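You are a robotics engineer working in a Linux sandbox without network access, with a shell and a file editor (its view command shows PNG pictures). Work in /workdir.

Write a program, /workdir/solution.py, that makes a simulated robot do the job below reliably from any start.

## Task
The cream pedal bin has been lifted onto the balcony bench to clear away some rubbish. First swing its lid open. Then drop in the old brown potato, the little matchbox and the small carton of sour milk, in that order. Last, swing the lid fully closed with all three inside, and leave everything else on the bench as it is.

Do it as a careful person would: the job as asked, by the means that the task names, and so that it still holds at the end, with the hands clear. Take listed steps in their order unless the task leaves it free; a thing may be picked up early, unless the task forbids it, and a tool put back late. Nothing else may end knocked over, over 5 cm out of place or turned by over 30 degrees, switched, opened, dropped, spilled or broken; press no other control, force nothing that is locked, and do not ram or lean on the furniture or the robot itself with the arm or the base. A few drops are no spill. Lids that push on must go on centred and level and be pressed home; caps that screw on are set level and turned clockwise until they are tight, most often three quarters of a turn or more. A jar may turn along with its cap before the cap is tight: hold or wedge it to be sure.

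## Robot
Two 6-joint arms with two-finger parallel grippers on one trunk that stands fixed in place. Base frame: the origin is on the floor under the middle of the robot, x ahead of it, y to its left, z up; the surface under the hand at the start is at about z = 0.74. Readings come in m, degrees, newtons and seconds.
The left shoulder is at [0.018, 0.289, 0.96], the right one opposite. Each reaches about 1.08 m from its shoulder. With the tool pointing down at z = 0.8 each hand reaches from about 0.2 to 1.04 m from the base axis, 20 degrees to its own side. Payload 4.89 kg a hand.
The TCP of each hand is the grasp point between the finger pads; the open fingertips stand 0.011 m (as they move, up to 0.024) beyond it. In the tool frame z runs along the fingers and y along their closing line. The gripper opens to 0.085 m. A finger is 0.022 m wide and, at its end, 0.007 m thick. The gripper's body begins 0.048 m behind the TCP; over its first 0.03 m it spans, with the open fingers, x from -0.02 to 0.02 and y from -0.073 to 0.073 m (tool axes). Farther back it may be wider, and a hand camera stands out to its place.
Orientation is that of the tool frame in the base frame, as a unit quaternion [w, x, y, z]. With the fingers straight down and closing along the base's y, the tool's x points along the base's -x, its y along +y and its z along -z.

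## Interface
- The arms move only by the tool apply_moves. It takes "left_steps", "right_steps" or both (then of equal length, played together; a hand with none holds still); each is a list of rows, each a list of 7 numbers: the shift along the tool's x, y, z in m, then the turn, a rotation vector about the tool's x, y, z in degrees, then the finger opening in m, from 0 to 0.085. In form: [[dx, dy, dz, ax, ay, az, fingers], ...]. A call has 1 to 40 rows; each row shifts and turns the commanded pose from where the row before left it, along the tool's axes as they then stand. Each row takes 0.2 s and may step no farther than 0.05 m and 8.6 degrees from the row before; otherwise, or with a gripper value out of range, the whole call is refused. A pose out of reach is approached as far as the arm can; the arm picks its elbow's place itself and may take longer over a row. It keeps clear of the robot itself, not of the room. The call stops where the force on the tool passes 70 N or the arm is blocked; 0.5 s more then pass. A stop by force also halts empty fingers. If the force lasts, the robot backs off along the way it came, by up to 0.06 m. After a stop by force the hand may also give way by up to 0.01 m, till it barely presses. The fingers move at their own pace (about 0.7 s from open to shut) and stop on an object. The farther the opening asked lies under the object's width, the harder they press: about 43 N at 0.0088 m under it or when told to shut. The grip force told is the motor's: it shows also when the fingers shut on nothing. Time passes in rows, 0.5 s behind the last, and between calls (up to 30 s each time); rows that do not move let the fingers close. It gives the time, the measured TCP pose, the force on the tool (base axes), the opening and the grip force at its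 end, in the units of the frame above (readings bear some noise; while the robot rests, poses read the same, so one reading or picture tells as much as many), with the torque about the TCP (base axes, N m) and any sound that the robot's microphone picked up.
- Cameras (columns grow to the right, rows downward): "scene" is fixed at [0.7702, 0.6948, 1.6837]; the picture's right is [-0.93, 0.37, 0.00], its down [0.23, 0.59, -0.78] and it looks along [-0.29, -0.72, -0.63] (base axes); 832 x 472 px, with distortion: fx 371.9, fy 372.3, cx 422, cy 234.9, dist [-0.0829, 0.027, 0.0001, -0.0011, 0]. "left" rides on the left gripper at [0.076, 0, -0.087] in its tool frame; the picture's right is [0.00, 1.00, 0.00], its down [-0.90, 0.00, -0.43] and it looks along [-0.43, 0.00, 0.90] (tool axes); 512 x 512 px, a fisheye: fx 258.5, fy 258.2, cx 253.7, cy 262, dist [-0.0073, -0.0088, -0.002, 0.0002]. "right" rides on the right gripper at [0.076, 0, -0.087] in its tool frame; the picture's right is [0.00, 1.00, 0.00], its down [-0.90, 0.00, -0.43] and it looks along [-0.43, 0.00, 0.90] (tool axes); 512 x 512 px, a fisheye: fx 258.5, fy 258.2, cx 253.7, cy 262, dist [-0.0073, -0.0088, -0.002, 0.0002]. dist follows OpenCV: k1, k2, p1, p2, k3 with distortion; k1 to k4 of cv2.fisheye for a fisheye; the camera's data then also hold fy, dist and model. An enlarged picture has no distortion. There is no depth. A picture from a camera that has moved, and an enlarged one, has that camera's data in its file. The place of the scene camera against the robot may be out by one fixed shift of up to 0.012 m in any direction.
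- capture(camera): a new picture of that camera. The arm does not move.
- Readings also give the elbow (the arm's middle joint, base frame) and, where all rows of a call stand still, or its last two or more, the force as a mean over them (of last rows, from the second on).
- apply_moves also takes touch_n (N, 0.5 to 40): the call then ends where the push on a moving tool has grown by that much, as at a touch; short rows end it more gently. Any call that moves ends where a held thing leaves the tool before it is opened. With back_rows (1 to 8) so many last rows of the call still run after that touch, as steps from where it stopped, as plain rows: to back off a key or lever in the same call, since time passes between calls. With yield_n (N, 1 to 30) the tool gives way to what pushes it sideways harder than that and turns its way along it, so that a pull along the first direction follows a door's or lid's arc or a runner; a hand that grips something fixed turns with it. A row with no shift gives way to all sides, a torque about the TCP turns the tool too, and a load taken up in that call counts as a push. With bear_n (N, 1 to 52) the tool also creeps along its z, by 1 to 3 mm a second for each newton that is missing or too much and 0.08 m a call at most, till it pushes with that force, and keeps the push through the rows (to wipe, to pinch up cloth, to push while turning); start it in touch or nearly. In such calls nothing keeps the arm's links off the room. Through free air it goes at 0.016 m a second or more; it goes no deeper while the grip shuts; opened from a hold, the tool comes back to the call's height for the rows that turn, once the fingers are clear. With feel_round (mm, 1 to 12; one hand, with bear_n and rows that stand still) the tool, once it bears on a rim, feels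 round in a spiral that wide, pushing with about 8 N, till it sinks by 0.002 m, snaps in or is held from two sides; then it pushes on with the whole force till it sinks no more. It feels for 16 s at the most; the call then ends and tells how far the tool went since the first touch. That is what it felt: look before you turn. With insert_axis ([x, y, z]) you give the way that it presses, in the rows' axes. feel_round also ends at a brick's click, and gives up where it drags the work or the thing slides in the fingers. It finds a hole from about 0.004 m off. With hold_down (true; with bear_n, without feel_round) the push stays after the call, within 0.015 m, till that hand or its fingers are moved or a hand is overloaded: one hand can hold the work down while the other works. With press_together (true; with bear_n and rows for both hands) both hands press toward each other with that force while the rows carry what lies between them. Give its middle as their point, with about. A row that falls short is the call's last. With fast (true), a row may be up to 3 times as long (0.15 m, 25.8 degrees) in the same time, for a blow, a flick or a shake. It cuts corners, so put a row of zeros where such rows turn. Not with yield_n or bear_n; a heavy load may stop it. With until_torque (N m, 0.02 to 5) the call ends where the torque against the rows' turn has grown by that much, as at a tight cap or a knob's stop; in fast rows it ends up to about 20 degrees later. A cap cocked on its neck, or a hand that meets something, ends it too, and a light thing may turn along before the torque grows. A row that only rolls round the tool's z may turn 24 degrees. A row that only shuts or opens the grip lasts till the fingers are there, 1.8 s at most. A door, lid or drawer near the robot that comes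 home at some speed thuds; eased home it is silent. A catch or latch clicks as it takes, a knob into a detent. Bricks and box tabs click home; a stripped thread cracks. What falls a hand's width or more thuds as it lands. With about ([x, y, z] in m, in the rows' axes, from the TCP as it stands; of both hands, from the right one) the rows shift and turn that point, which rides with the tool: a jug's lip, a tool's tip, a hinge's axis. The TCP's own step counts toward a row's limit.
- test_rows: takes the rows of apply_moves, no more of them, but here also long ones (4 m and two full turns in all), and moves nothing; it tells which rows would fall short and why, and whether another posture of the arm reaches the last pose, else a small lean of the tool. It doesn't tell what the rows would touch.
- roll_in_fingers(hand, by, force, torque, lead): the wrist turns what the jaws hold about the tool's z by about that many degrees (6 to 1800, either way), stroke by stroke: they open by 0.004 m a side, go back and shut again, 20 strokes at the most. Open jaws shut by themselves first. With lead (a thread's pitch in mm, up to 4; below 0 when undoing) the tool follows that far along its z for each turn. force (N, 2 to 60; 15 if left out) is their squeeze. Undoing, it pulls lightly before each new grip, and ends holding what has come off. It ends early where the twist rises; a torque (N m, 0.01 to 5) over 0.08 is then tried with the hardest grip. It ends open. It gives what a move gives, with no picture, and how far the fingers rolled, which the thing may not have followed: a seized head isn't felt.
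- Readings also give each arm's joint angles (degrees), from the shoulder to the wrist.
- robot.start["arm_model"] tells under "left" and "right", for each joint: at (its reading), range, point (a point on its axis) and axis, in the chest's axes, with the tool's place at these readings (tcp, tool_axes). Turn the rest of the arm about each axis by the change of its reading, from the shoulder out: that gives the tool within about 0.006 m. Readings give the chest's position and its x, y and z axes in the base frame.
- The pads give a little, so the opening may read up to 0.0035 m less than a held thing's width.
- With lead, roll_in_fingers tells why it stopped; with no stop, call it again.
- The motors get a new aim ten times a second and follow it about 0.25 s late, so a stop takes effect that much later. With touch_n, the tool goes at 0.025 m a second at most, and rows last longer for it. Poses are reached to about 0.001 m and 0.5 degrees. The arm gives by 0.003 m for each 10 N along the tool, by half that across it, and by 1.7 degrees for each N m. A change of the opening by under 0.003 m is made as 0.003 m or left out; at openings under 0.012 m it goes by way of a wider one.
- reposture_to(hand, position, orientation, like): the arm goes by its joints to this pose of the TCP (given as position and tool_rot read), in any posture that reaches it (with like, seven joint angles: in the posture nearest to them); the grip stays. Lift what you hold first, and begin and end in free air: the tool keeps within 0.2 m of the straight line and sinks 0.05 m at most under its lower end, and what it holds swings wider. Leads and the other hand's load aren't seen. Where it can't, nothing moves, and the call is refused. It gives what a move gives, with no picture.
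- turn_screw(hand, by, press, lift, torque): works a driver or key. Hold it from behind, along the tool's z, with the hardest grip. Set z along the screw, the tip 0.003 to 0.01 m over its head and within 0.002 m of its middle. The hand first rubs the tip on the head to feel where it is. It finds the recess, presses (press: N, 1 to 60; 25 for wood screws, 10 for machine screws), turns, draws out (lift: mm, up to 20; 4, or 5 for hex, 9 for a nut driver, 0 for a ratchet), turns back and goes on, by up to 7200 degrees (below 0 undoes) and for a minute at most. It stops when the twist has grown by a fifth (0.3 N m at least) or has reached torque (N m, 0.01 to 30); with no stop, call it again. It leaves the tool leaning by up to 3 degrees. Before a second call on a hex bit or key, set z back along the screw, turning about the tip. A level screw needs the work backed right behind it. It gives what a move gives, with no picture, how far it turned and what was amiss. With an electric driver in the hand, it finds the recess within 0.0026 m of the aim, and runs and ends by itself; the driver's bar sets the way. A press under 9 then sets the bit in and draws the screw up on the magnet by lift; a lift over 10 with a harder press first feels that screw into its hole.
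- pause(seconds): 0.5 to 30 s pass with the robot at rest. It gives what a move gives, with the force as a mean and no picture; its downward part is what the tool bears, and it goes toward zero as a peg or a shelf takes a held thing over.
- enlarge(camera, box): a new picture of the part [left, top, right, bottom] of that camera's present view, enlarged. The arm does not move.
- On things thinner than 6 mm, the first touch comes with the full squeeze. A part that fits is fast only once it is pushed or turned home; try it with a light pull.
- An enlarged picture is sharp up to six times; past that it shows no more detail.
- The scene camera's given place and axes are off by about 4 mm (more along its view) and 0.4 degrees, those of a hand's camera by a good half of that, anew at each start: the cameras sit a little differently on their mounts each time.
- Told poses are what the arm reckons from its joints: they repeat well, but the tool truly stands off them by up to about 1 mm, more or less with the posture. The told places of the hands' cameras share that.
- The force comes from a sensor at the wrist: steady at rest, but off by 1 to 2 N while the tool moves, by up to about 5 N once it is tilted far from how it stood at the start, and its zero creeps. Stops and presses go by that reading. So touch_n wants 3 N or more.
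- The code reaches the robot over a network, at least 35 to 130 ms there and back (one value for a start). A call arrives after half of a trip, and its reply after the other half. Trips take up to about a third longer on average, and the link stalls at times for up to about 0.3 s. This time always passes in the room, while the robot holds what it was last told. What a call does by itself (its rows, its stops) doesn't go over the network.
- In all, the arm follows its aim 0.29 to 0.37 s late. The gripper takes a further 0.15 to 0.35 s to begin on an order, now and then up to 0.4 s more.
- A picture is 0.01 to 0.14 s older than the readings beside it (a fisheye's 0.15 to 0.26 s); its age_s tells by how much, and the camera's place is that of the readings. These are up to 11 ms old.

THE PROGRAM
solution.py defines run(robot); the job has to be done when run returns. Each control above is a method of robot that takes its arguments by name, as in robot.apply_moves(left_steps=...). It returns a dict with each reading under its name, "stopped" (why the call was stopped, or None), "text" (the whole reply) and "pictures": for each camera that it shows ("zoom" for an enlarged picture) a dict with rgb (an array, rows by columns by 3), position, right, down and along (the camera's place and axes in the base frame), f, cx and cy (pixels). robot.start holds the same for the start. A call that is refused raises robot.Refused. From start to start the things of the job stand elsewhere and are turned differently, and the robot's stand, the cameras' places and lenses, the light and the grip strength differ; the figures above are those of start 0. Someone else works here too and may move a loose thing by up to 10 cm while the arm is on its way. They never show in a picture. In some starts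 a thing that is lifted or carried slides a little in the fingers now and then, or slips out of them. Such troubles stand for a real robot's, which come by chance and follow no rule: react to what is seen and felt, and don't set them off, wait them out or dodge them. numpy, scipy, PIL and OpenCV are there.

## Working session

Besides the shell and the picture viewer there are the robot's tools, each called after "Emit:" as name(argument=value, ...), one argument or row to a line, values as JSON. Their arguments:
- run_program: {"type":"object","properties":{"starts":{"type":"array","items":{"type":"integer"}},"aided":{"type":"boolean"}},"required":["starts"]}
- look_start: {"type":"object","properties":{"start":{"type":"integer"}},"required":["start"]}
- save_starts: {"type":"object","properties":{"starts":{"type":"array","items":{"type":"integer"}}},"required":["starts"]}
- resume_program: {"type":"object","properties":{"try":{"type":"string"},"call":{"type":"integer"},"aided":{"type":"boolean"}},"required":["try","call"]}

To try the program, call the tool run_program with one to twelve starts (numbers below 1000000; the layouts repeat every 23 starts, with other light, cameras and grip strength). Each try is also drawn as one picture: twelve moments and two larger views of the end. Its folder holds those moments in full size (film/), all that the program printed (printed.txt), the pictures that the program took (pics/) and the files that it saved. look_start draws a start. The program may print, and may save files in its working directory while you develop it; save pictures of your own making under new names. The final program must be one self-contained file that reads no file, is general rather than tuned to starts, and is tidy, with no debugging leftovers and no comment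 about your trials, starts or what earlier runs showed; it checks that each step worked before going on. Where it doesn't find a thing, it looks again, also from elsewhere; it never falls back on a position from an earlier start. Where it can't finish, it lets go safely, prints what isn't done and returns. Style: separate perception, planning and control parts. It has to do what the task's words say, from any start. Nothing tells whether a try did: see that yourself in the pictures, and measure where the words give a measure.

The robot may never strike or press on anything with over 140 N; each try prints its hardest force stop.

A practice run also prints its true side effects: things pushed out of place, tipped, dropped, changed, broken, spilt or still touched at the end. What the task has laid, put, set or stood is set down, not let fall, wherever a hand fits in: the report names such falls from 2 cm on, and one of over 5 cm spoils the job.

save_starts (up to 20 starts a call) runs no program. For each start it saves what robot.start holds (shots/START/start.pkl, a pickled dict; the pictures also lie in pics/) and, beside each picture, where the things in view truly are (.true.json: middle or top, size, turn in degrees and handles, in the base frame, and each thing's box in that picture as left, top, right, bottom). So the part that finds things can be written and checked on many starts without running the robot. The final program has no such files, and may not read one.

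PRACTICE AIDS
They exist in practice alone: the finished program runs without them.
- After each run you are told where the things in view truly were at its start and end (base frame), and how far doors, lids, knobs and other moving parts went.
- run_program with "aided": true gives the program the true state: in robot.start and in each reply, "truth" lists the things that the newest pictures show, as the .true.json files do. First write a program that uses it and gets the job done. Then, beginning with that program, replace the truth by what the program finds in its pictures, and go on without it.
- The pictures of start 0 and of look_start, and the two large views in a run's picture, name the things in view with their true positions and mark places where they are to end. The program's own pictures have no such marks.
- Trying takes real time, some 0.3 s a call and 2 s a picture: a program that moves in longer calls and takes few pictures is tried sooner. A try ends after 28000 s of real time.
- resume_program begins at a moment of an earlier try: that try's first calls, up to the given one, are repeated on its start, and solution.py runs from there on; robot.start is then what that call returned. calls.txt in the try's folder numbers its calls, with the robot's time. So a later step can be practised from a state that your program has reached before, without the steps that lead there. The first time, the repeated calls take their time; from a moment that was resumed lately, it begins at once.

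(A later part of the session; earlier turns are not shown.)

```bash
cd /workdir && ls && wc -l src/*.py && cat build.sh && cat src/p0_head.py src/p1_see.py
```

```text
__pycache__
base.py
build.sh
cam.py
data.py
lib.py
m1.py
mock.py
mont.py
pics
pole.py
runs
shots
solution.py
src
src_v1
start0
sumlog.sh
t1.py
t10.py
t11.py
t12.py
t13.py
t14.py
t15.py
t16.py
t17.py
t18.py
t19.py
t2.py
t3.py
t4.py
t5.py
t6.py
t7.py
t8.py
t9.py
t_plan.py
tab.py
view
   71 src/dbg.py
   49 src/dev1.py
   25 src/dev2.py
    1 src/edges.py
  145 src/p0_head.py
  454 src/p1_see.py
  475 src/p2_plan.py
  124 src/p3_hand.py
  361 src/p4_job.py
 1705 total
#!/bin/bash
cd /workdir
cat src/p0_head.py src/p1_see.py <(echo; echo) src/p2_plan.py <(echo; echo) src/p3_hand.py src/p4_job.py > solution.py
[ "$1" = dbg ] && cat src/dbg.py >> solution.py
python3 -m py_compile solution.py && wc -l solution.py
"""Open the pedal bin, drop in the potato, the matchbox and the milk carton, and shut it again.

Perception finds the bench, the bin and the rubbish in the cameras' pictures.
Planning turns that into collision-free arm paths, grasps and lid swings.
Control plays the plans and checks every step before the next one begins.
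"""
import heapq
import itertools
from dataclasses import dataclass, replace
from functools import cached_property, reduce

import cv2
import numpy as np
from scipy import ndimage, optimize
from scipy.spatial import ConvexHull
from scipy.spatial.transform import Rotation

# ======================================================================================
# Dimensions (m, degrees) and small geometry helpers
# ======================================================================================

BENCH_Z = 0.74
BENCH_DEPTH = 0.60
WALL_BEHIND_EDGE = 0.622        # the room's fixtures, measured from the bench's front edge
WINDOW_BEHIND_EDGE = 0.665
SILL_Z = 1.16
POLE_BEHIND_EDGE = 0.374        # the laundry pole runs along the bench, overhead
POLE_Z = 1.62
HANGER_FROM_Y = 0.76            # a peg ring hangs from it beyond the bench's left end
HANGER_Z = 1.25

BIN_RADIUS = 0.125
BIN_INNER_RADIUS = 0.115
RIM_Z = BENCH_Z + 0.345
HINGE_Z = RIM_Z + 0.004
LID_RADIUS = 0.126
LID_HEIGHT = 0.033
LID_OPEN = 94.0
TAB_REACH = 0.145               # from the lid's middle to the tab's outer edge
TAB_HALF_WIDTH = 0.036
TAB_ABOVE_HINGE = 0.002

JAWS_OPEN = 0.085

X, Y, Z = np.eye(3)


class Trouble(Exception):
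    """A step could not be planned or did not work."""


def unit(v):
    v = np.asarray(v, float)
    return v / np.linalg.norm(v, axis=-1, keepdims=True)


def heading(degrees):
    """Level unit vector(s) at that angle from the base's x."""
    a = np.radians(degrees)
    return np.stack([np.cos(a), np.sin(a), np.zeros_like(a)], -1)


def turn(axis, degrees):
    return Rotation.from_rotvec(np.asarray(axis, float) * np.radians(degrees)).as_matrix()


def tool_axes(along, camera_side):
    """Tool frame(s) with the fingers pointing `along` and the camera toward `camera_side`."""
    z = unit(along)
    x = unit(camera_side - z * np.sum(camera_side * z, -1, keepdims=True))
    x, z = np.broadcast_arrays(x, z)
    return np.stack([x, np.cross(z, x), z], -1)


def angle_between(rot_a, rot_b):
    cosine = (np.sum(rot_a * rot_b, axis=(-2, -1)) - 1) / 2
    return np.degrees(np.arccos(np.clip(cosine, -1, 1)))


@dataclass
class Bin:
    """The pedal bin: its axis, the direction of tab and pedal, and the lid's angle."""
    x: float
    y: float
    facing: float
    lid: float = 0.0

    @property
    def foot(self):
        return np.array([self.x, self.y, BENCH_Z])

    @property
    def hinge(self):
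        return np.array([self.x, self.y, HINGE_Z]) - LID_RADIUS * heading(self.facing)

    def lid_axes(self, angle=None):
        """Columns: from the hinge to the tab, along the hinge, out of the lid's top."""
        a = np.radians(self.lid if angle is None else angle)[..., None]
        front = heading(self.facing)
        out, up = front * np.cos(a) + Z * np.sin(a), Z * np.cos(a) - front * np.sin(a)
        return np.stack([out, np.cross(up, out), up], -1)


@dataclass(frozen=True)
class Kind:
    """One piece of rubbish: its shape and how it may be gripped."""
    name: str
    rests: tuple                # length, width and height in each way that it can lie; the usual one first
    rounded: bool
    squeeze: float              # how far under its width the jaws are told to shut


POTATO = Kind("potato", ((0.083, 0.058, 0.053),), True, 0.012)
MATCHBOX = Kind("matchbox", ((0.055, 0.036, 0.016), (0.055, 0.016, 0.036), (0.036, 0.016, 0.055)), False, 0.007)
CARTON = Kind("milk carton", ((0.06, 0.04, 0.11), (0.11, 0.06, 0.04), (0.11, 0.04, 0.06)), False, 0.007)
RUBBISH = (POTATO, MATCHBOX, CARTON)


@dataclass
class Item:
    """A piece of rubbish as it lies; `yaw` is the direction of its length."""
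    kind: Kind
    centre: np.ndarray
    yaw: float
    size: tuple
    match: float = 0.0

    @property
    def outline(self):
        """Points whose convex hull is the item."""
        points = np.array(list(itertools.product((-1, 1), repeat=3)), float)
        if self.kind.rounded:
            points = unit([p for p in itertools.product((-1, -0.4, 0, 0.4, 1), repeat=3) if 1 in np.abs(p)])
        return self.centre + (points * self.size / 2) @ turn(Z, self.yaw).T

    def lies_like(self, other):
        turned = abs((self.yaw - other.yaw + 90) % 180 - 90)
        return (self.size == other.size and np.linalg.norm(self.centre - other.centre) < 0.007
                and turned < (12 if self.kind.rounded else 7))

    def beside(self, points):
        """Level distance of points from the item's footprint."""
        over = np.abs((points - self.centre) @ turn(Z, self.yaw)) - np.array(self.size) / 2
        return np.linalg.norm(np.maximum(over[..., :2], 0), axis=-1)


# ======================================================================================
# Perception: the bench, the bin, the rubbish and the clutter in the hand cameras' pictures
# ======================================================================================

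def ramp(value, low, high):
    """0 at `low`, 1 at `high`, linear in between."""
    return np.clip((value - low) / (high - low), 0, 1)


def level_grid(xs, ys, z):
    return np.stack(np.broadcast_arrays(xs[:, None], ys[None, :], z), -1)


class View:
    """A fisheye picture. Colours are kept as ln(R/G), ln(G/B) and ln(G), less those of the bench's wood."""

    FIELD = 276                 # px from the centre within which the lens gives a usable picture

    def __init__(self, picture, robot_spheres):
        self.eye = np.array(picture["position"], float)
        self.axes = np.array([picture[name] for name in ("right", "down", "along")], float)
        self.centre = np.array([picture["cx"], picture["cy"]])
        self.focal = np.array([picture["f"], picture["fy"]])
        self.lens = np.r_[picture["dist"][::-1], 1.0]
        rgb = np.asarray(picture["rgb"], np.float32)
        self.grey = cv2.GaussianBlur(rgb.mean(-1), (0, 0), 0.8)
        red, green, blue = np.moveaxis(np.log(cv2.GaussianBlur(rgb, (0, 0), 1.0) + 3), -1, 0)
        colour = np.stack([red - green, green - blue, green], -1)
        self.usable = self._not_robot(*robot_spheres)
        self.wood_colour = self._commonest_brown(colour[self.usable > 0])
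        self.colour = colour - self.wood_colour

    def _rays(self, pixels):
        offset = (pixels - self.centre) / self.focal
        bent = angle = np.linalg.norm(offset, axis=-1, keepdims=True) + 1e-9
        for _ in range(4):
            angle = bent / np.polyval(self.lens, angle ** 2)
        return np.concatenate([offset / bent * np.sin(angle), np.cos(angle)], -1) @ self.axes

    def _not_robot(self, centres, radii):
        rows, columns = self.grey.shape
        pixels = np.stack(np.meshgrid(np.arange(1.5, columns, 4), np.arange(1.5, rows, 4)), -1)
        offsets = centres - self.eye
        distance = np.linalg.norm(offsets, axis=1)
        apart = distance > radii + 0.004
        grazing = np.sqrt(distance[apart] ** 2 - radii[apart] ** 2)
        hidden = (self._rays(pixels) @ offsets[apart].T > grazing).any(-1)
        hidden = ndimage.binary_dilation(ndimage.binary_closing(hidden, iterations=2) | hidden)
        usable = ~hidden & (np.linalg.norm(pixels - self.centre, axis=-1) < self.FIELD)
        return cv2.resize(usable.astype(np.float32), (columns, rows), interpolation=cv2.INTER_NEAREST)

    @staticmethod
    def _commonest_brown(colours):
        guess = np.array([0.28, 0.32])
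        for reach in (0.15, 0.08, 0.06, 0.06):
            near = colours[np.linalg.norm(colours[:, :2] - guess, axis=1) < reach]
            if len(near) == 0:
                return np.r_[guess, 4.4].astype(np.float32)
            guess = np.median(near[:, :2], axis=0)
        return np.median(near, axis=0)

    def project(self, points):
        local = (points - self.eye) @ self.axes.T
        across = np.hypot(local[..., :1], local[..., 1:2]) + 1e-9
        angle = np.minimum(np.arctan2(across, local[..., 2:]), 1.5)
        return self.centre + self.focal * local[..., :2] / across * angle * np.polyval(self.lens, angle ** 2)

    def sample(self, image, points):
        """The image's values where the points (at least two axes of them) appear."""
        pixels = self.project(points).astype(np.float32)
        values = cv2.remap(image, pixels.reshape(-1, *pixels.shape[-2:]), None, cv2.INTER_LINEAR)
        return values.reshape(points.shape[:-1] + image.shape[2:])

    @cached_property
    def wood(self):
        """1 where the bench's top shows, 0 elsewhere."""
        redder, yellower, lighter = np.moveaxis(self.colour, -1, 0)
        return (ramp(np.abs(yellower - 1.3 * redder), 0.13, 0.07) * ramp(np.abs(redder), 0.17, 0.11)
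                * ramp(np.abs(lighter + 0.2), 1.1, 0.8))

    @cached_property
    def pale(self):
        """1 where something light and colourless shows, such as the bin."""
        redder, _, lighter = np.moveaxis(self.colour, -1, 0)
        return ramp(redder, -0.10, -0.16) * ramp(redder, -0.48, -0.40) * ramp(lighter, -0.3, 0.1)

    @cached_property
    def foliage(self):
        """1 on and between green leaves."""
        redder, yellower, lighter = np.moveaxis(self.colour, -1, 0)
        leaf = ((redder < -0.36) & (yellower > -0.15) & (lighter < 0.6)).astype(np.float32)
        return cv2.dilate(cv2.morphologyEx(leaf, cv2.MORPH_CLOSE, np.ones((9, 9))), np.ones((5, 5)))


def find_bench_edge(views):
    """x of the bench's front edge, told from where the wood ends toward the wall."""
    xs = np.arange(0.0, 1.3, 0.002)
    grid = level_grid(xs, np.arange(-0.65, 0.65, 0.01), BENCH_Z)
    seen = sum(view.sample(view.usable, grid) for view in views).sum(1)
    wood = sum(view.sample(view.wood * view.usable, grid) for view in views).sum(1) / (seen + 1)
    depth = round(BENCH_DEPTH / 0.002)
    back = np.arange(depth, len(xs) - 30)
    total = np.cumsum(wood)
    whole = (total[back] - total[back - depth]) / depth
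    ending = (2 * total[back] - total[back - 30] - total[back + 30]) / 30
    best = np.argmax(whole + ending)
    if whole[best] < 0.3 or ending[best] < 0.2:
        return None
    return xs[back[best]] - BENCH_DEPTH


def spot_bin(views, edge):
    """Rough x, y of the shut bin's axis: where its foot, body and lid all fit the pictures."""
    step = 0.005
    xs, ys = edge + np.arange(-0.1, BENCH_DEPTH + 0.1, step), np.arange(-0.8, 0.8, step)
    radius = np.hypot(*np.mgrid[-30:31, -30:31]) * step
    disc, ring = radius < BIN_RADIUS - 0.003, np.abs(radius - BIN_RADIUS - 0.013) < 0.01

    def share(image_of, z, shape):
        grid, kernel = level_grid(xs, ys, z), shape.astype(np.float32) / shape.sum()
        found = sum(view.sample(image_of(view) * view.usable, grid) for view in views)
        seen = sum(view.sample(view.usable, grid) for view in views)
        return cv2.filter2D(found, -1, kernel) / (cv2.filter2D(seen, -1, kernel) + 0.02)

    def bright(view):
        return view.pale * ramp(view.colour[..., 2], 0.6, 1.0)

    score = (share(lambda view: 1 - view.wood, BENCH_Z, disc) + share(lambda view: view.wood, BENCH_Z, ring)
             + share(lambda view: view.pale, (BENCH_Z + RIM_Z) / 2, disc) + share(bright, RIM_Z + 0.02, disc))
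    score[np.abs(xs - edge - BENCH_DEPTH / 2) > BENCH_DEPTH / 2 - 0.1] = 0
    i, j = np.unravel_index(np.argmax(score), score.shape)
    return (xs[i], ys[j]) if score[i, j] > 2.2 else None


def fit_mouth(view, guess):
    """The round top of the bin, from above: the light lid or, with that open, the dark mouth.

    Returns whether it is the lid, its middle, and its apparent radius as a share of the true one; or None.
    """
    offsets = np.arange(-0.3, 0.301, 0.005)
    grid = level_grid(guess.x + offsets, guess.y + offsets, RIM_Z)
    radius = np.hypot(*np.mgrid[-32:33, -32:33]) * 0.005
    disc, ring = np.float32(radius < BIN_INNER_RADIUS), np.float32(np.abs(radius - BIN_RADIUS - 0.015) < 0.01)
    seen = view.sample(view.usable, grid)
    light = view.sample(view.colour[..., 2], grid) * seen
    contrast = cv2.matchTemplate(light, disc / disc.sum() - ring / ring.sum(), cv2.TM_CCORR)
    i, j = np.unravel_index(np.argmax(np.abs(contrast)), contrast.shape)
    is_lid = contrast[i, j] > 0
    true_radius, z = (LID_RADIUS, HINGE_Z + 0.005) if is_lid else (BIN_INNER_RADIUS + 0.003, RIM_Z)
    circle = np.r_[grid[32 + i, 32 + j, :2], true_radius]
    outward = heading(np.arange(0, 360, 3.0))
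    for reach in (0.014, 0.004):
        points = np.r_[circle[:2], z] + outward[:, None] * (circle[2] + np.arange(-reach, reach, 0.0005))[:, None]
        slope = ndimage.gaussian_filter1d(np.sqrt(view.sample(view.grey, points)), 1.5, axis=1, order=1)
        slope *= -1 if is_lid else 1
        clear = (view.sample(view.usable, points).min(1) > 0.5) & (slope.max(1) > 0.06)
        if clear.mean() < 0.4:
            return None
        outline = points[np.arange(len(points)), slope.argmax(1)][clear, :2]
        fit = optimize.least_squares(lambda c: np.linalg.norm(outline - c[:2], axis=1) - c[2], circle,
                                     loss="cauchy", f_scale=0.0006)
        circle = fit.x
    if np.sum(np.abs(fit.fun) < 0.0012) < 0.45 * len(outward) or abs(circle[2] - true_radius) > 0.008:
        return None
    return is_lid, np.r_[circle[:2], z], circle[2] / true_radius


def edge_contrast(view, inside, outside):
    """The colours at the inner points, and how clearly (0 to 1) and whether each pair of points is seen to differ."""
    colours = [view.sample(view.colour, points) for points in (inside, outside)]
    seen = view.sample(view.usable, outside) * view.sample(view.usable, inside)
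    return colours[0], np.tanh(np.linalg.norm((colours[1] - colours[0]) * (2, 2, 1), axis=-1) / 0.25) * seen, seen


def find_tab(views, x, y):
    """Direction of the shut lid's tab, an evenly grey plate beside the lid; None if there is no clear one."""
    facings = np.arange(0.0, 360.0)
    front, side = heading(facings)[:, None], heading(facings + 90)[:, None]
    outline = np.array([(TAB_REACH, v, 1, 0) for v in np.linspace(-0.026, 0.026, 12)]
< truncated lines 382-385 >
... 0.003)))
    score, weight = 0.0, 0.2
    for view in views:
        colour, contrast, seen = edge_contrast(view, inside, outside)
        plate = np.median(colour, axis=1, keepdims=True)
        even = ramp(np.linalg.norm((colour - plate) * (2, 2, 1), axis=-1), 0.5, 0.1)
        grey = ramp(np.abs(plate[..., 0] + 0.32), 0.22, 0.14)
        score, weight = score + np.mean(even * grey * contrast, axis=1), weight + seen.mean(1)
    score = ndimage.gaussian_filter1d(score / weight, 1.0, mode="wrap")
    best = np.argmax(score)
    next_best = score[np.abs((facings - facings[best] + 180) % 360 - 180) > 25].max()
    return Bin(x, y, facings[best]) if score[best] > max(0.4, next_best + 0.08) else None


def find_open_lid(views, x, y):
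    """The open bin whose lid's outline fits the views best; None if none fits."""
    angles = np.arange(82.0, LID_OPEN + 1.5)
    round_lid = heading(np.arange(0, 360, 4.0))

    def fit(facing):
        candidate = Bin(x, y, facing)
        axes = candidate.lid_axes(angles)
        inside, outside = (candidate.hinge + (LID_RADIUS * X + (LID_RADIUS + step) * round_lid - 0.002 * Z)
                           @ np.swapaxes(axes, 1, 2) for step in (-0.004, 0.004))
        score, weight = 0.0, 5.0
        for view in views:
            colour, contrast, seen = edge_contrast(view, inside, outside)
            cream = ramp(np.abs(colour[..., 0] + 0.22), 0.2, 0.12) * ramp(colour[..., 2], -0.5, -0.1)
            score, weight = score + np.sum(cream * contrast, axis=1), weight + seen.sum(1)
        return np.max(score / weight), facing, angles[np.argmax(score / weight)]

    _, roughly, _ = max(map(fit, np.arange(0.0, 360.0, 2.0)))
    score, facing, angle = max(map(fit, roughly + np.arange(-2.0, 2.1, 0.5)))
    return Bin(x, y, facing, min(angle, LID_OPEN)) if score > 0.4 else None


def fit_bin(top_views, side_views, guess):
    """The bin, shut or open, from views from above; None if it isn't seen clearly."""
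    fits = [(view, *fit) for view in top_views if (fit := fit_mouth(view, guess))]
    if not fits or len({is_lid for _, is_lid, _, _ in fits}) > 1:
        return None
    middle = np.mean([centre for _, _, centre, _ in fits], axis=0)
    if any(np.linalg.norm(centre - middle) > 0.01 for _, _, centre, _ in fits):
        return None
    for view, _, centre, scale in fits:
        view.eye = middle + (view.eye - centre) / scale         # takes out the camera's own error
    views = [view for view, *_ in fits]
    if fits[0][1]:
        return find_tab(3 * views + list(side_views), *middle[:2])
    return find_open_lid(views, *middle[:2])


def bin_contents(views, pedal_bin):
    """A plan of the open bin's floor: how many times lighter and yellower than the bare floor each spot is."""
    offsets = np.arange(-0.11, 0.111, 0.002)
    plan = level_grid(offsets, offsets, 0.03)
    points = pedal_bin.foot + plan @ turn(Z, pedal_bin.facing).T
    floor = np.linalg.norm(plan[..., :2], axis=-1) < 0.11
    plans = [view.sample(cv2.GaussianBlur(view.colour @ np.float32([2, 1, 1]), (0, 0), 1.0), points) for view in views]
    return np.exp(np.mean([each - np.quantile(each[floor], 0.25) for each in plans], axis=0)) * floor


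def something_added(before, after):
    lighter = (after > 1.8) & (after > 1.4 * ndimage.maximum_filter(before, 5))
    return ndimage.binary_opening(lighter, np.ones((3, 3))).sum() > 60


def tint_of(kind, view):
    """1 where the picture has the colour of that piece of rubbish."""
    redder, yellower, lighter = np.moveaxis(view.colour, -1, 0)
    wood = view.wood * view.usable
    lighter = lighter - cv2.blur(lighter * wood, (61, 61)) / (cv2.blur(wood, (61, 61)) + 0.02)
    if kind is POTATO:
        tan = ramp(np.abs(redder + 0.07), 0.17, 0.12) * ramp(np.abs(yellower - 0.11), 0.22, 0.15)
        return tan * ramp(yellower - 1.3 * redder, 0.06, 0.13) * ramp(lighter, 1.1, 0.9)
    if kind is MATCHBOX:
        yellow_or_glaring = np.maximum(ramp(yellower, -0.27, -0.19), ramp(view.grey, 225, 245))
        label = yellow_or_glaring * ramp(lighter, 0.15, 0.45)
        return cv2.morphologyEx(label, cv2.MORPH_CLOSE, np.ones((7, 7)))        # with its print
    white = ramp(redder + yellower, -0.18, -0.32) * ramp(np.abs(yellower + 0.31), 0.33, 0.25)
    return white * ramp(lighter, -0.3, 0.0)


def in_sight(view, pedal_bin, points):
    """1 where the camera sees the points past the robot, the bin and its lid."""
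    ray = points - view.eye
    offset = (pedal_bin.foot - view.eye)[:2]
    below_top = (RIM_Z + (0.0 if pedal_bin.lid else 0.02) - view.eye[2]) / np.minimum(ray[..., 2], -1e-6)
    nearest = np.clip(ray[..., :2] @ offset / (np.sum(ray[..., :2] ** 2, -1) + 1e-9), np.clip(below_top, 0, 1), 1)
    clear = np.linalg.norm(nearest[..., None] * ray[..., :2] - offset, axis=-1) > BIN_RADIUS + 0.004
    out, _, up = pedal_bin.lid_axes().T
    middle = pedal_bin.hinge + LID_RADIUS * out + 0.01 * up - view.eye
    crossing = np.clip(middle @ up / (ray @ up + 1e-9), 0, 1)
    clear &= np.linalg.norm(crossing[..., None] * ray - middle, axis=-1) > LID_RADIUS + 0.01
    return view.sample(view.usable, points) * clear


def over_bench(view, points, edge):
    """Where the camera's rays through the points meet the bench's plane, and whether that is on the bench."""
    ray = points - view.eye
    hits = view.eye + ray * (BENCH_Z - view.eye[2]) / np.minimum(ray[..., 2:], -1e-3)
    return hits, np.abs(hits[..., 0] - edge - BENCH_DEPTH / 2) < BENCH_DEPTH / 2 - 0.01


def tint_evidence(view, tint, points, pedal_bin, edge):
    """Whether the points are seen, and how much their tint says for being inside an item and for ringing it.

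    Against the floor, the wall or the bin, which are pale themselves, a tint says little.
    """
    seen = in_sight(view, pedal_bin, points)
    hits, on_bench = over_bench(view, points, edge)
    telling = on_bench * in_sight(view, pedal_bin, hits)
    tinted = view.sample(tint, points) * seen + 0.3 * (1 - seen)
    return seen, *(np.minimum(tinted, most + telling).astype(np.float32) for most in (0.75, 0.3))


def beyond_silhouette(item, points, eye, step, half):
    """How far each spot of the level plane through the item's middle lies outside the points, as seen from `eye`."""
    ray = points - eye
    flat = (eye + ray * (item.centre[2] - eye[2]) / ray[:, 2:] - item.centre)[:, :2]
    normals = heading(np.arange(0, 360, 22.5) + item.yaw)[:, :2]
    offsets = np.arange(-half, half + 1, dtype=np.float32) * step
    sides = np.c_[normals, -(flat @ normals.T).max(0)] if item.kind.rounded else ConvexHull(flat).equations
    a, b, c = sides.T.astype(np.float32)[..., None, None]
    return ((a * offsets[:, None] + c) + b * offsets).max(0)


def silhouette(item, eye, step, half):
    """Masks in that plane: where the item should show its colour, and a ring round it."""
    beyond = beyond_silhouette(item, item.outline, eye, step, half)
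    blur = 0.006 * float(np.linalg.norm(eye - item.centre))
    inside, ring = ramp(beyond, 0.001, -0.001), ramp(np.abs(beyond - blur - 0.005), 0.005, 0.003)
    if item.kind is MATCHBOX:                   # its two strikers are dark
        normal = turn(Z, item.yaw)[:, item.size.index(MATCHBOX.rests[0][1])]
        height = (eye - item.centre) @ normal
        if abs(height) > MATCHBOX.rests[0][1] / 2 + 0.005:
            striker = item.outline[(item.outline - item.centre) @ normal * height > 0]
            inside = inside * np.maximum(ramp(beyond_silhouette(item, striker, eye, step, half), -0.001, 0.001), 0.1)
    return inside / inside.sum(), ring / ring.sum()


def match_item(guess, yaws, tinted_views, pedal_bin, edge, step, reach):
    """Move and turn the guess to where its silhouettes are filled with its colour and not ringed by it."""
    half, shifts = int((0.75 * np.linalg.norm(guess.size) + 0.015) / step), int(reach / step)
    offsets = np.arange(-half - shifts, half + shifts + 1) * step
    grid = level_grid(guess.centre[0] + offsets, guess.centre[1] + offsets, guess.centre[2])
    score, weight = np.zeros((len(yaws), 2 * shifts + 1, 2 * shifts + 1)), 1e-6
    ranges = [np.linalg.norm(view.eye - guess.centre) for view, _ in tinted_views]
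    for distance, (view, tint) in zip(ranges, tinted_views):
        seen, filling, ringing = tint_evidence(view, tint, grid, pedal_bin, edge)
        share_seen = cv2.matchTemplate(seen, silhouette(guess, view.eye, step, half)[0], cv2.TM_CCORR)
        counts = (min(ranges) / distance) ** 2 * ramp(share_seen, 0.6, 0.9)
        if counts.max() < 0.1:
            continue
        weight = weight + counts
        for k, yaw in enumerate(yaws):
            inside, ring = silhouette(replace(guess, yaw=yaw), view.eye, step, half)
            score[k] += counts * (cv2.matchTemplate(filling, inside, cv2.TM_CCORR)
                                  - cv2.matchTemplate(ringing, ring, cv2.TM_CCORR))
    score /= np.maximum(weight, 0.3)
    k, i, j = np.unravel_index(np.argmax(score), score.shape)
    return replace(guess, centre=grid[half + i, half + j], yaw=yaws[k], match=score[k, i, j])


def likely_places(kind, tinted_views, pedal_bin, edge, count=5):
    """x, y of the spots on the bench that look most like a lone patch of the item's colour."""
    step = 0.005
    xs, ys = edge + np.arange(-0.08, BENCH_DEPTH + 0.08, step), np.arange(-1.0, 0.8, step)
    grid = level_grid(xs, ys, BENCH_Z + kind.rests[0][2] / 2)
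    width = np.mean(kind.rests[0]) / step
    score, weight = 0.0, 0.5
    for view, tint in tinted_views:
        seen, filling, ringing = tint_evidence(view, tint, grid, pedal_bin, edge)
        score = score + seen * (cv2.GaussianBlur(filling, (0, 0), 0.25 * width) - cv2.GaussianBlur(ringing, (0, 0), 0.9 * width))
        weight = weight + seen
    score = score / weight * (np.abs(xs - edge - BENCH_DEPTH / 2) < BENCH_DEPTH / 2)[:, None]
    peaks = np.argwhere((score == ndimage.maximum_filter(score, 9)) & (score > 0.05))
    return [grid[i, j, :2] for i, j in sorted(peaks, key=lambda p: -score[tuple(p)])[:count]]


FAIR_MATCH, SURE_MATCH = 0.58, 0.68


def find_item(kind, views, pedal_bin, edge, least=FAIR_MATCH):
    """That piece of rubbish on the bench, or None if nothing matches it well enough."""
    tinted_views = [(view, tint_of(kind, view)) for view in views]
    found = [match_item(Item(kind, np.r_[place, BENCH_Z + size[2] / 2], 0.0, size), np.arange(0, 180, 15),
                        tinted_views, pedal_bin, edge, 0.003, 0.025)
             for place in likely_places(kind, tinted_views, pedal_bin, edge) for size in kind.rests]
    if not found:
        return None
    best = max(found, key=lambda item: item.match + 0.08 * (item.size == kind.rests[0]))
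    best = match_item(best, best.yaw + np.arange(-12, 13, 3), tinted_views, pedal_bin, edge, 0.001, 0.005)
    return best if best.match > least else None


def follow_item(item, view, pedal_bin, edge, reach=0.13):
    """The item in a close view: still lying the same side up, within `reach` of where it was. None if it isn't."""
    tinted_views = [(view, tint_of(item.kind, view))]
    near = match_item(item, item.yaw + np.arange(-12, 13, 3), tinted_views, pedal_bin, edge, 0.001, 0.012)
    if near.match > SURE_MATCH:
        return near
    rough = match_item(item, np.arange(0, 180, 10), tinted_views, pedal_bin, edge, 0.003, reach)
    moved = match_item(rough, rough.yaw + np.arange(-9, 10, 3), tinted_views, pedal_bin, edge, 0.001, 0.005)
    best = max(near, moved, key=lambda found: found.match)
    return best if best.match > FAIR_MATCH else None


class Clutter:
    """Whatever stands on the bench, as the space through which no picture has shown wood.

    Round the bin too much is hidden for that, so tall things count there only where leaves are seen.
    """

    STEP = 0.01
    LOW_LAYERS = 15
    WELL_SEEN = 0.62            # to either side of the robot

    def __init__(self, views, pedal_bin, edge):
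        self.edge = edge
        self.corner = np.array([edge - 0.095, -1.095, BENCH_Z + 0.005])
        self.cells = self.corner + self.STEP * np.stack(np.mgrid[:74, :200, :40], -1)
        self.empty = np.zeros(self.cells.shape[:3], bool)
        high = self.cells[:, :, self.LOW_LAYERS:]
        seen = leafy = 0.0
        for view in views:
            self.carve(view)
            sight = in_sight(view, pedal_bin, high)
            seen, leafy = seen + sight, leafy + sight * view.sample(view.foliage, high)
        self.leaves = (leafy > 0.6 * seen) & (leafy > 1.5)

    def carve(self, view):
        wood = cv2.erode((cv2.medianBlur(view.wood, 3) > 0.5) * view.usable, np.ones((3, 3)))
        self.empty |= (view.sample(wood, self.cells) > 0.9) & over_bench(view, self.cells, self.edge)[1]

    def heights(self, pedal_bin):
        """Filled cells in each column. A thing grows from its foot upward, with little overhang."""
        x, y, _ = np.moveaxis(self.cells[:, :, 0], -1, 0)
        beside_bin = np.hypot(x - pedal_bin.x, y - pedal_bin.y) > BIN_RADIUS + 0.015
        filled = ~self.empty & beside_bin[..., None]
        filled[..., self.LOW_LAYERS:] &= (np.abs(y) > self.WELL_SEEN)[..., None]
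        filled[..., self.LOW_LAYERS:] |= self.leaves
        square = np.ones((3, 3), bool)
        on_bench = np.abs(x - self.edge - BENCH_DEPTH / 2) < BENCH_DEPTH / 2 - 0.015
        layer = ndimage.binary_opening(filled[..., 0] & on_bench, square[1:, 1:])
        room = ndimage.binary_dilation(layer, square, iterations=3)
        heights = layer.astype(int)
        for k in range(1, filled.shape[2]):
            layer = ndimage.binary_dilation(layer, square) & room & filled[..., k]
            heights[layer] = k + 1
        tall = np.where(heights > self.LOW_LAYERS + 5, heights, 0)
        return np.maximum(heights, ndimage.grey_dilation(tall, footprint=np.hypot(*np.mgrid[-2:3, -2:3]) < 2.5))

    def distance_function(self, pedal_bin, standing=(), taken=(), shrink=0.0):
        """points -> distance to the clutter, with the items `standing` in it and those `taken` left out."""
        heights = self.heights(pedal_bin)
        for item in taken:
            heights[(item.beside(self.cells[:, :, 0]) < 0.012) & (heights <= self.LOW_LAYERS)] = 0
        for item in standing:
            under = item.beside(self.cells[:, :, 0]) < 0.003
            heights[under] = np.maximum(heights[under], np.ceil(item.size[2] / self.STEP))
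        free = np.arange(self.cells.shape[2] + 8) >= heights[..., None]
        field = ndimage.distance_transform_edt(free) - ndimage.distance_transform_edt(~free) + ~free

        def distance(points):
            index = (points - self.corner) / self.STEP
            inside = np.clip(index, 0, np.subtract(field.shape, 1))
            steps = ndimage.map_coordinates(field, np.moveaxis(inside, -1, 0), order=1)
            return (steps + np.linalg.norm(index - inside, axis=-1)) * self.STEP + shrink

        return distance
```

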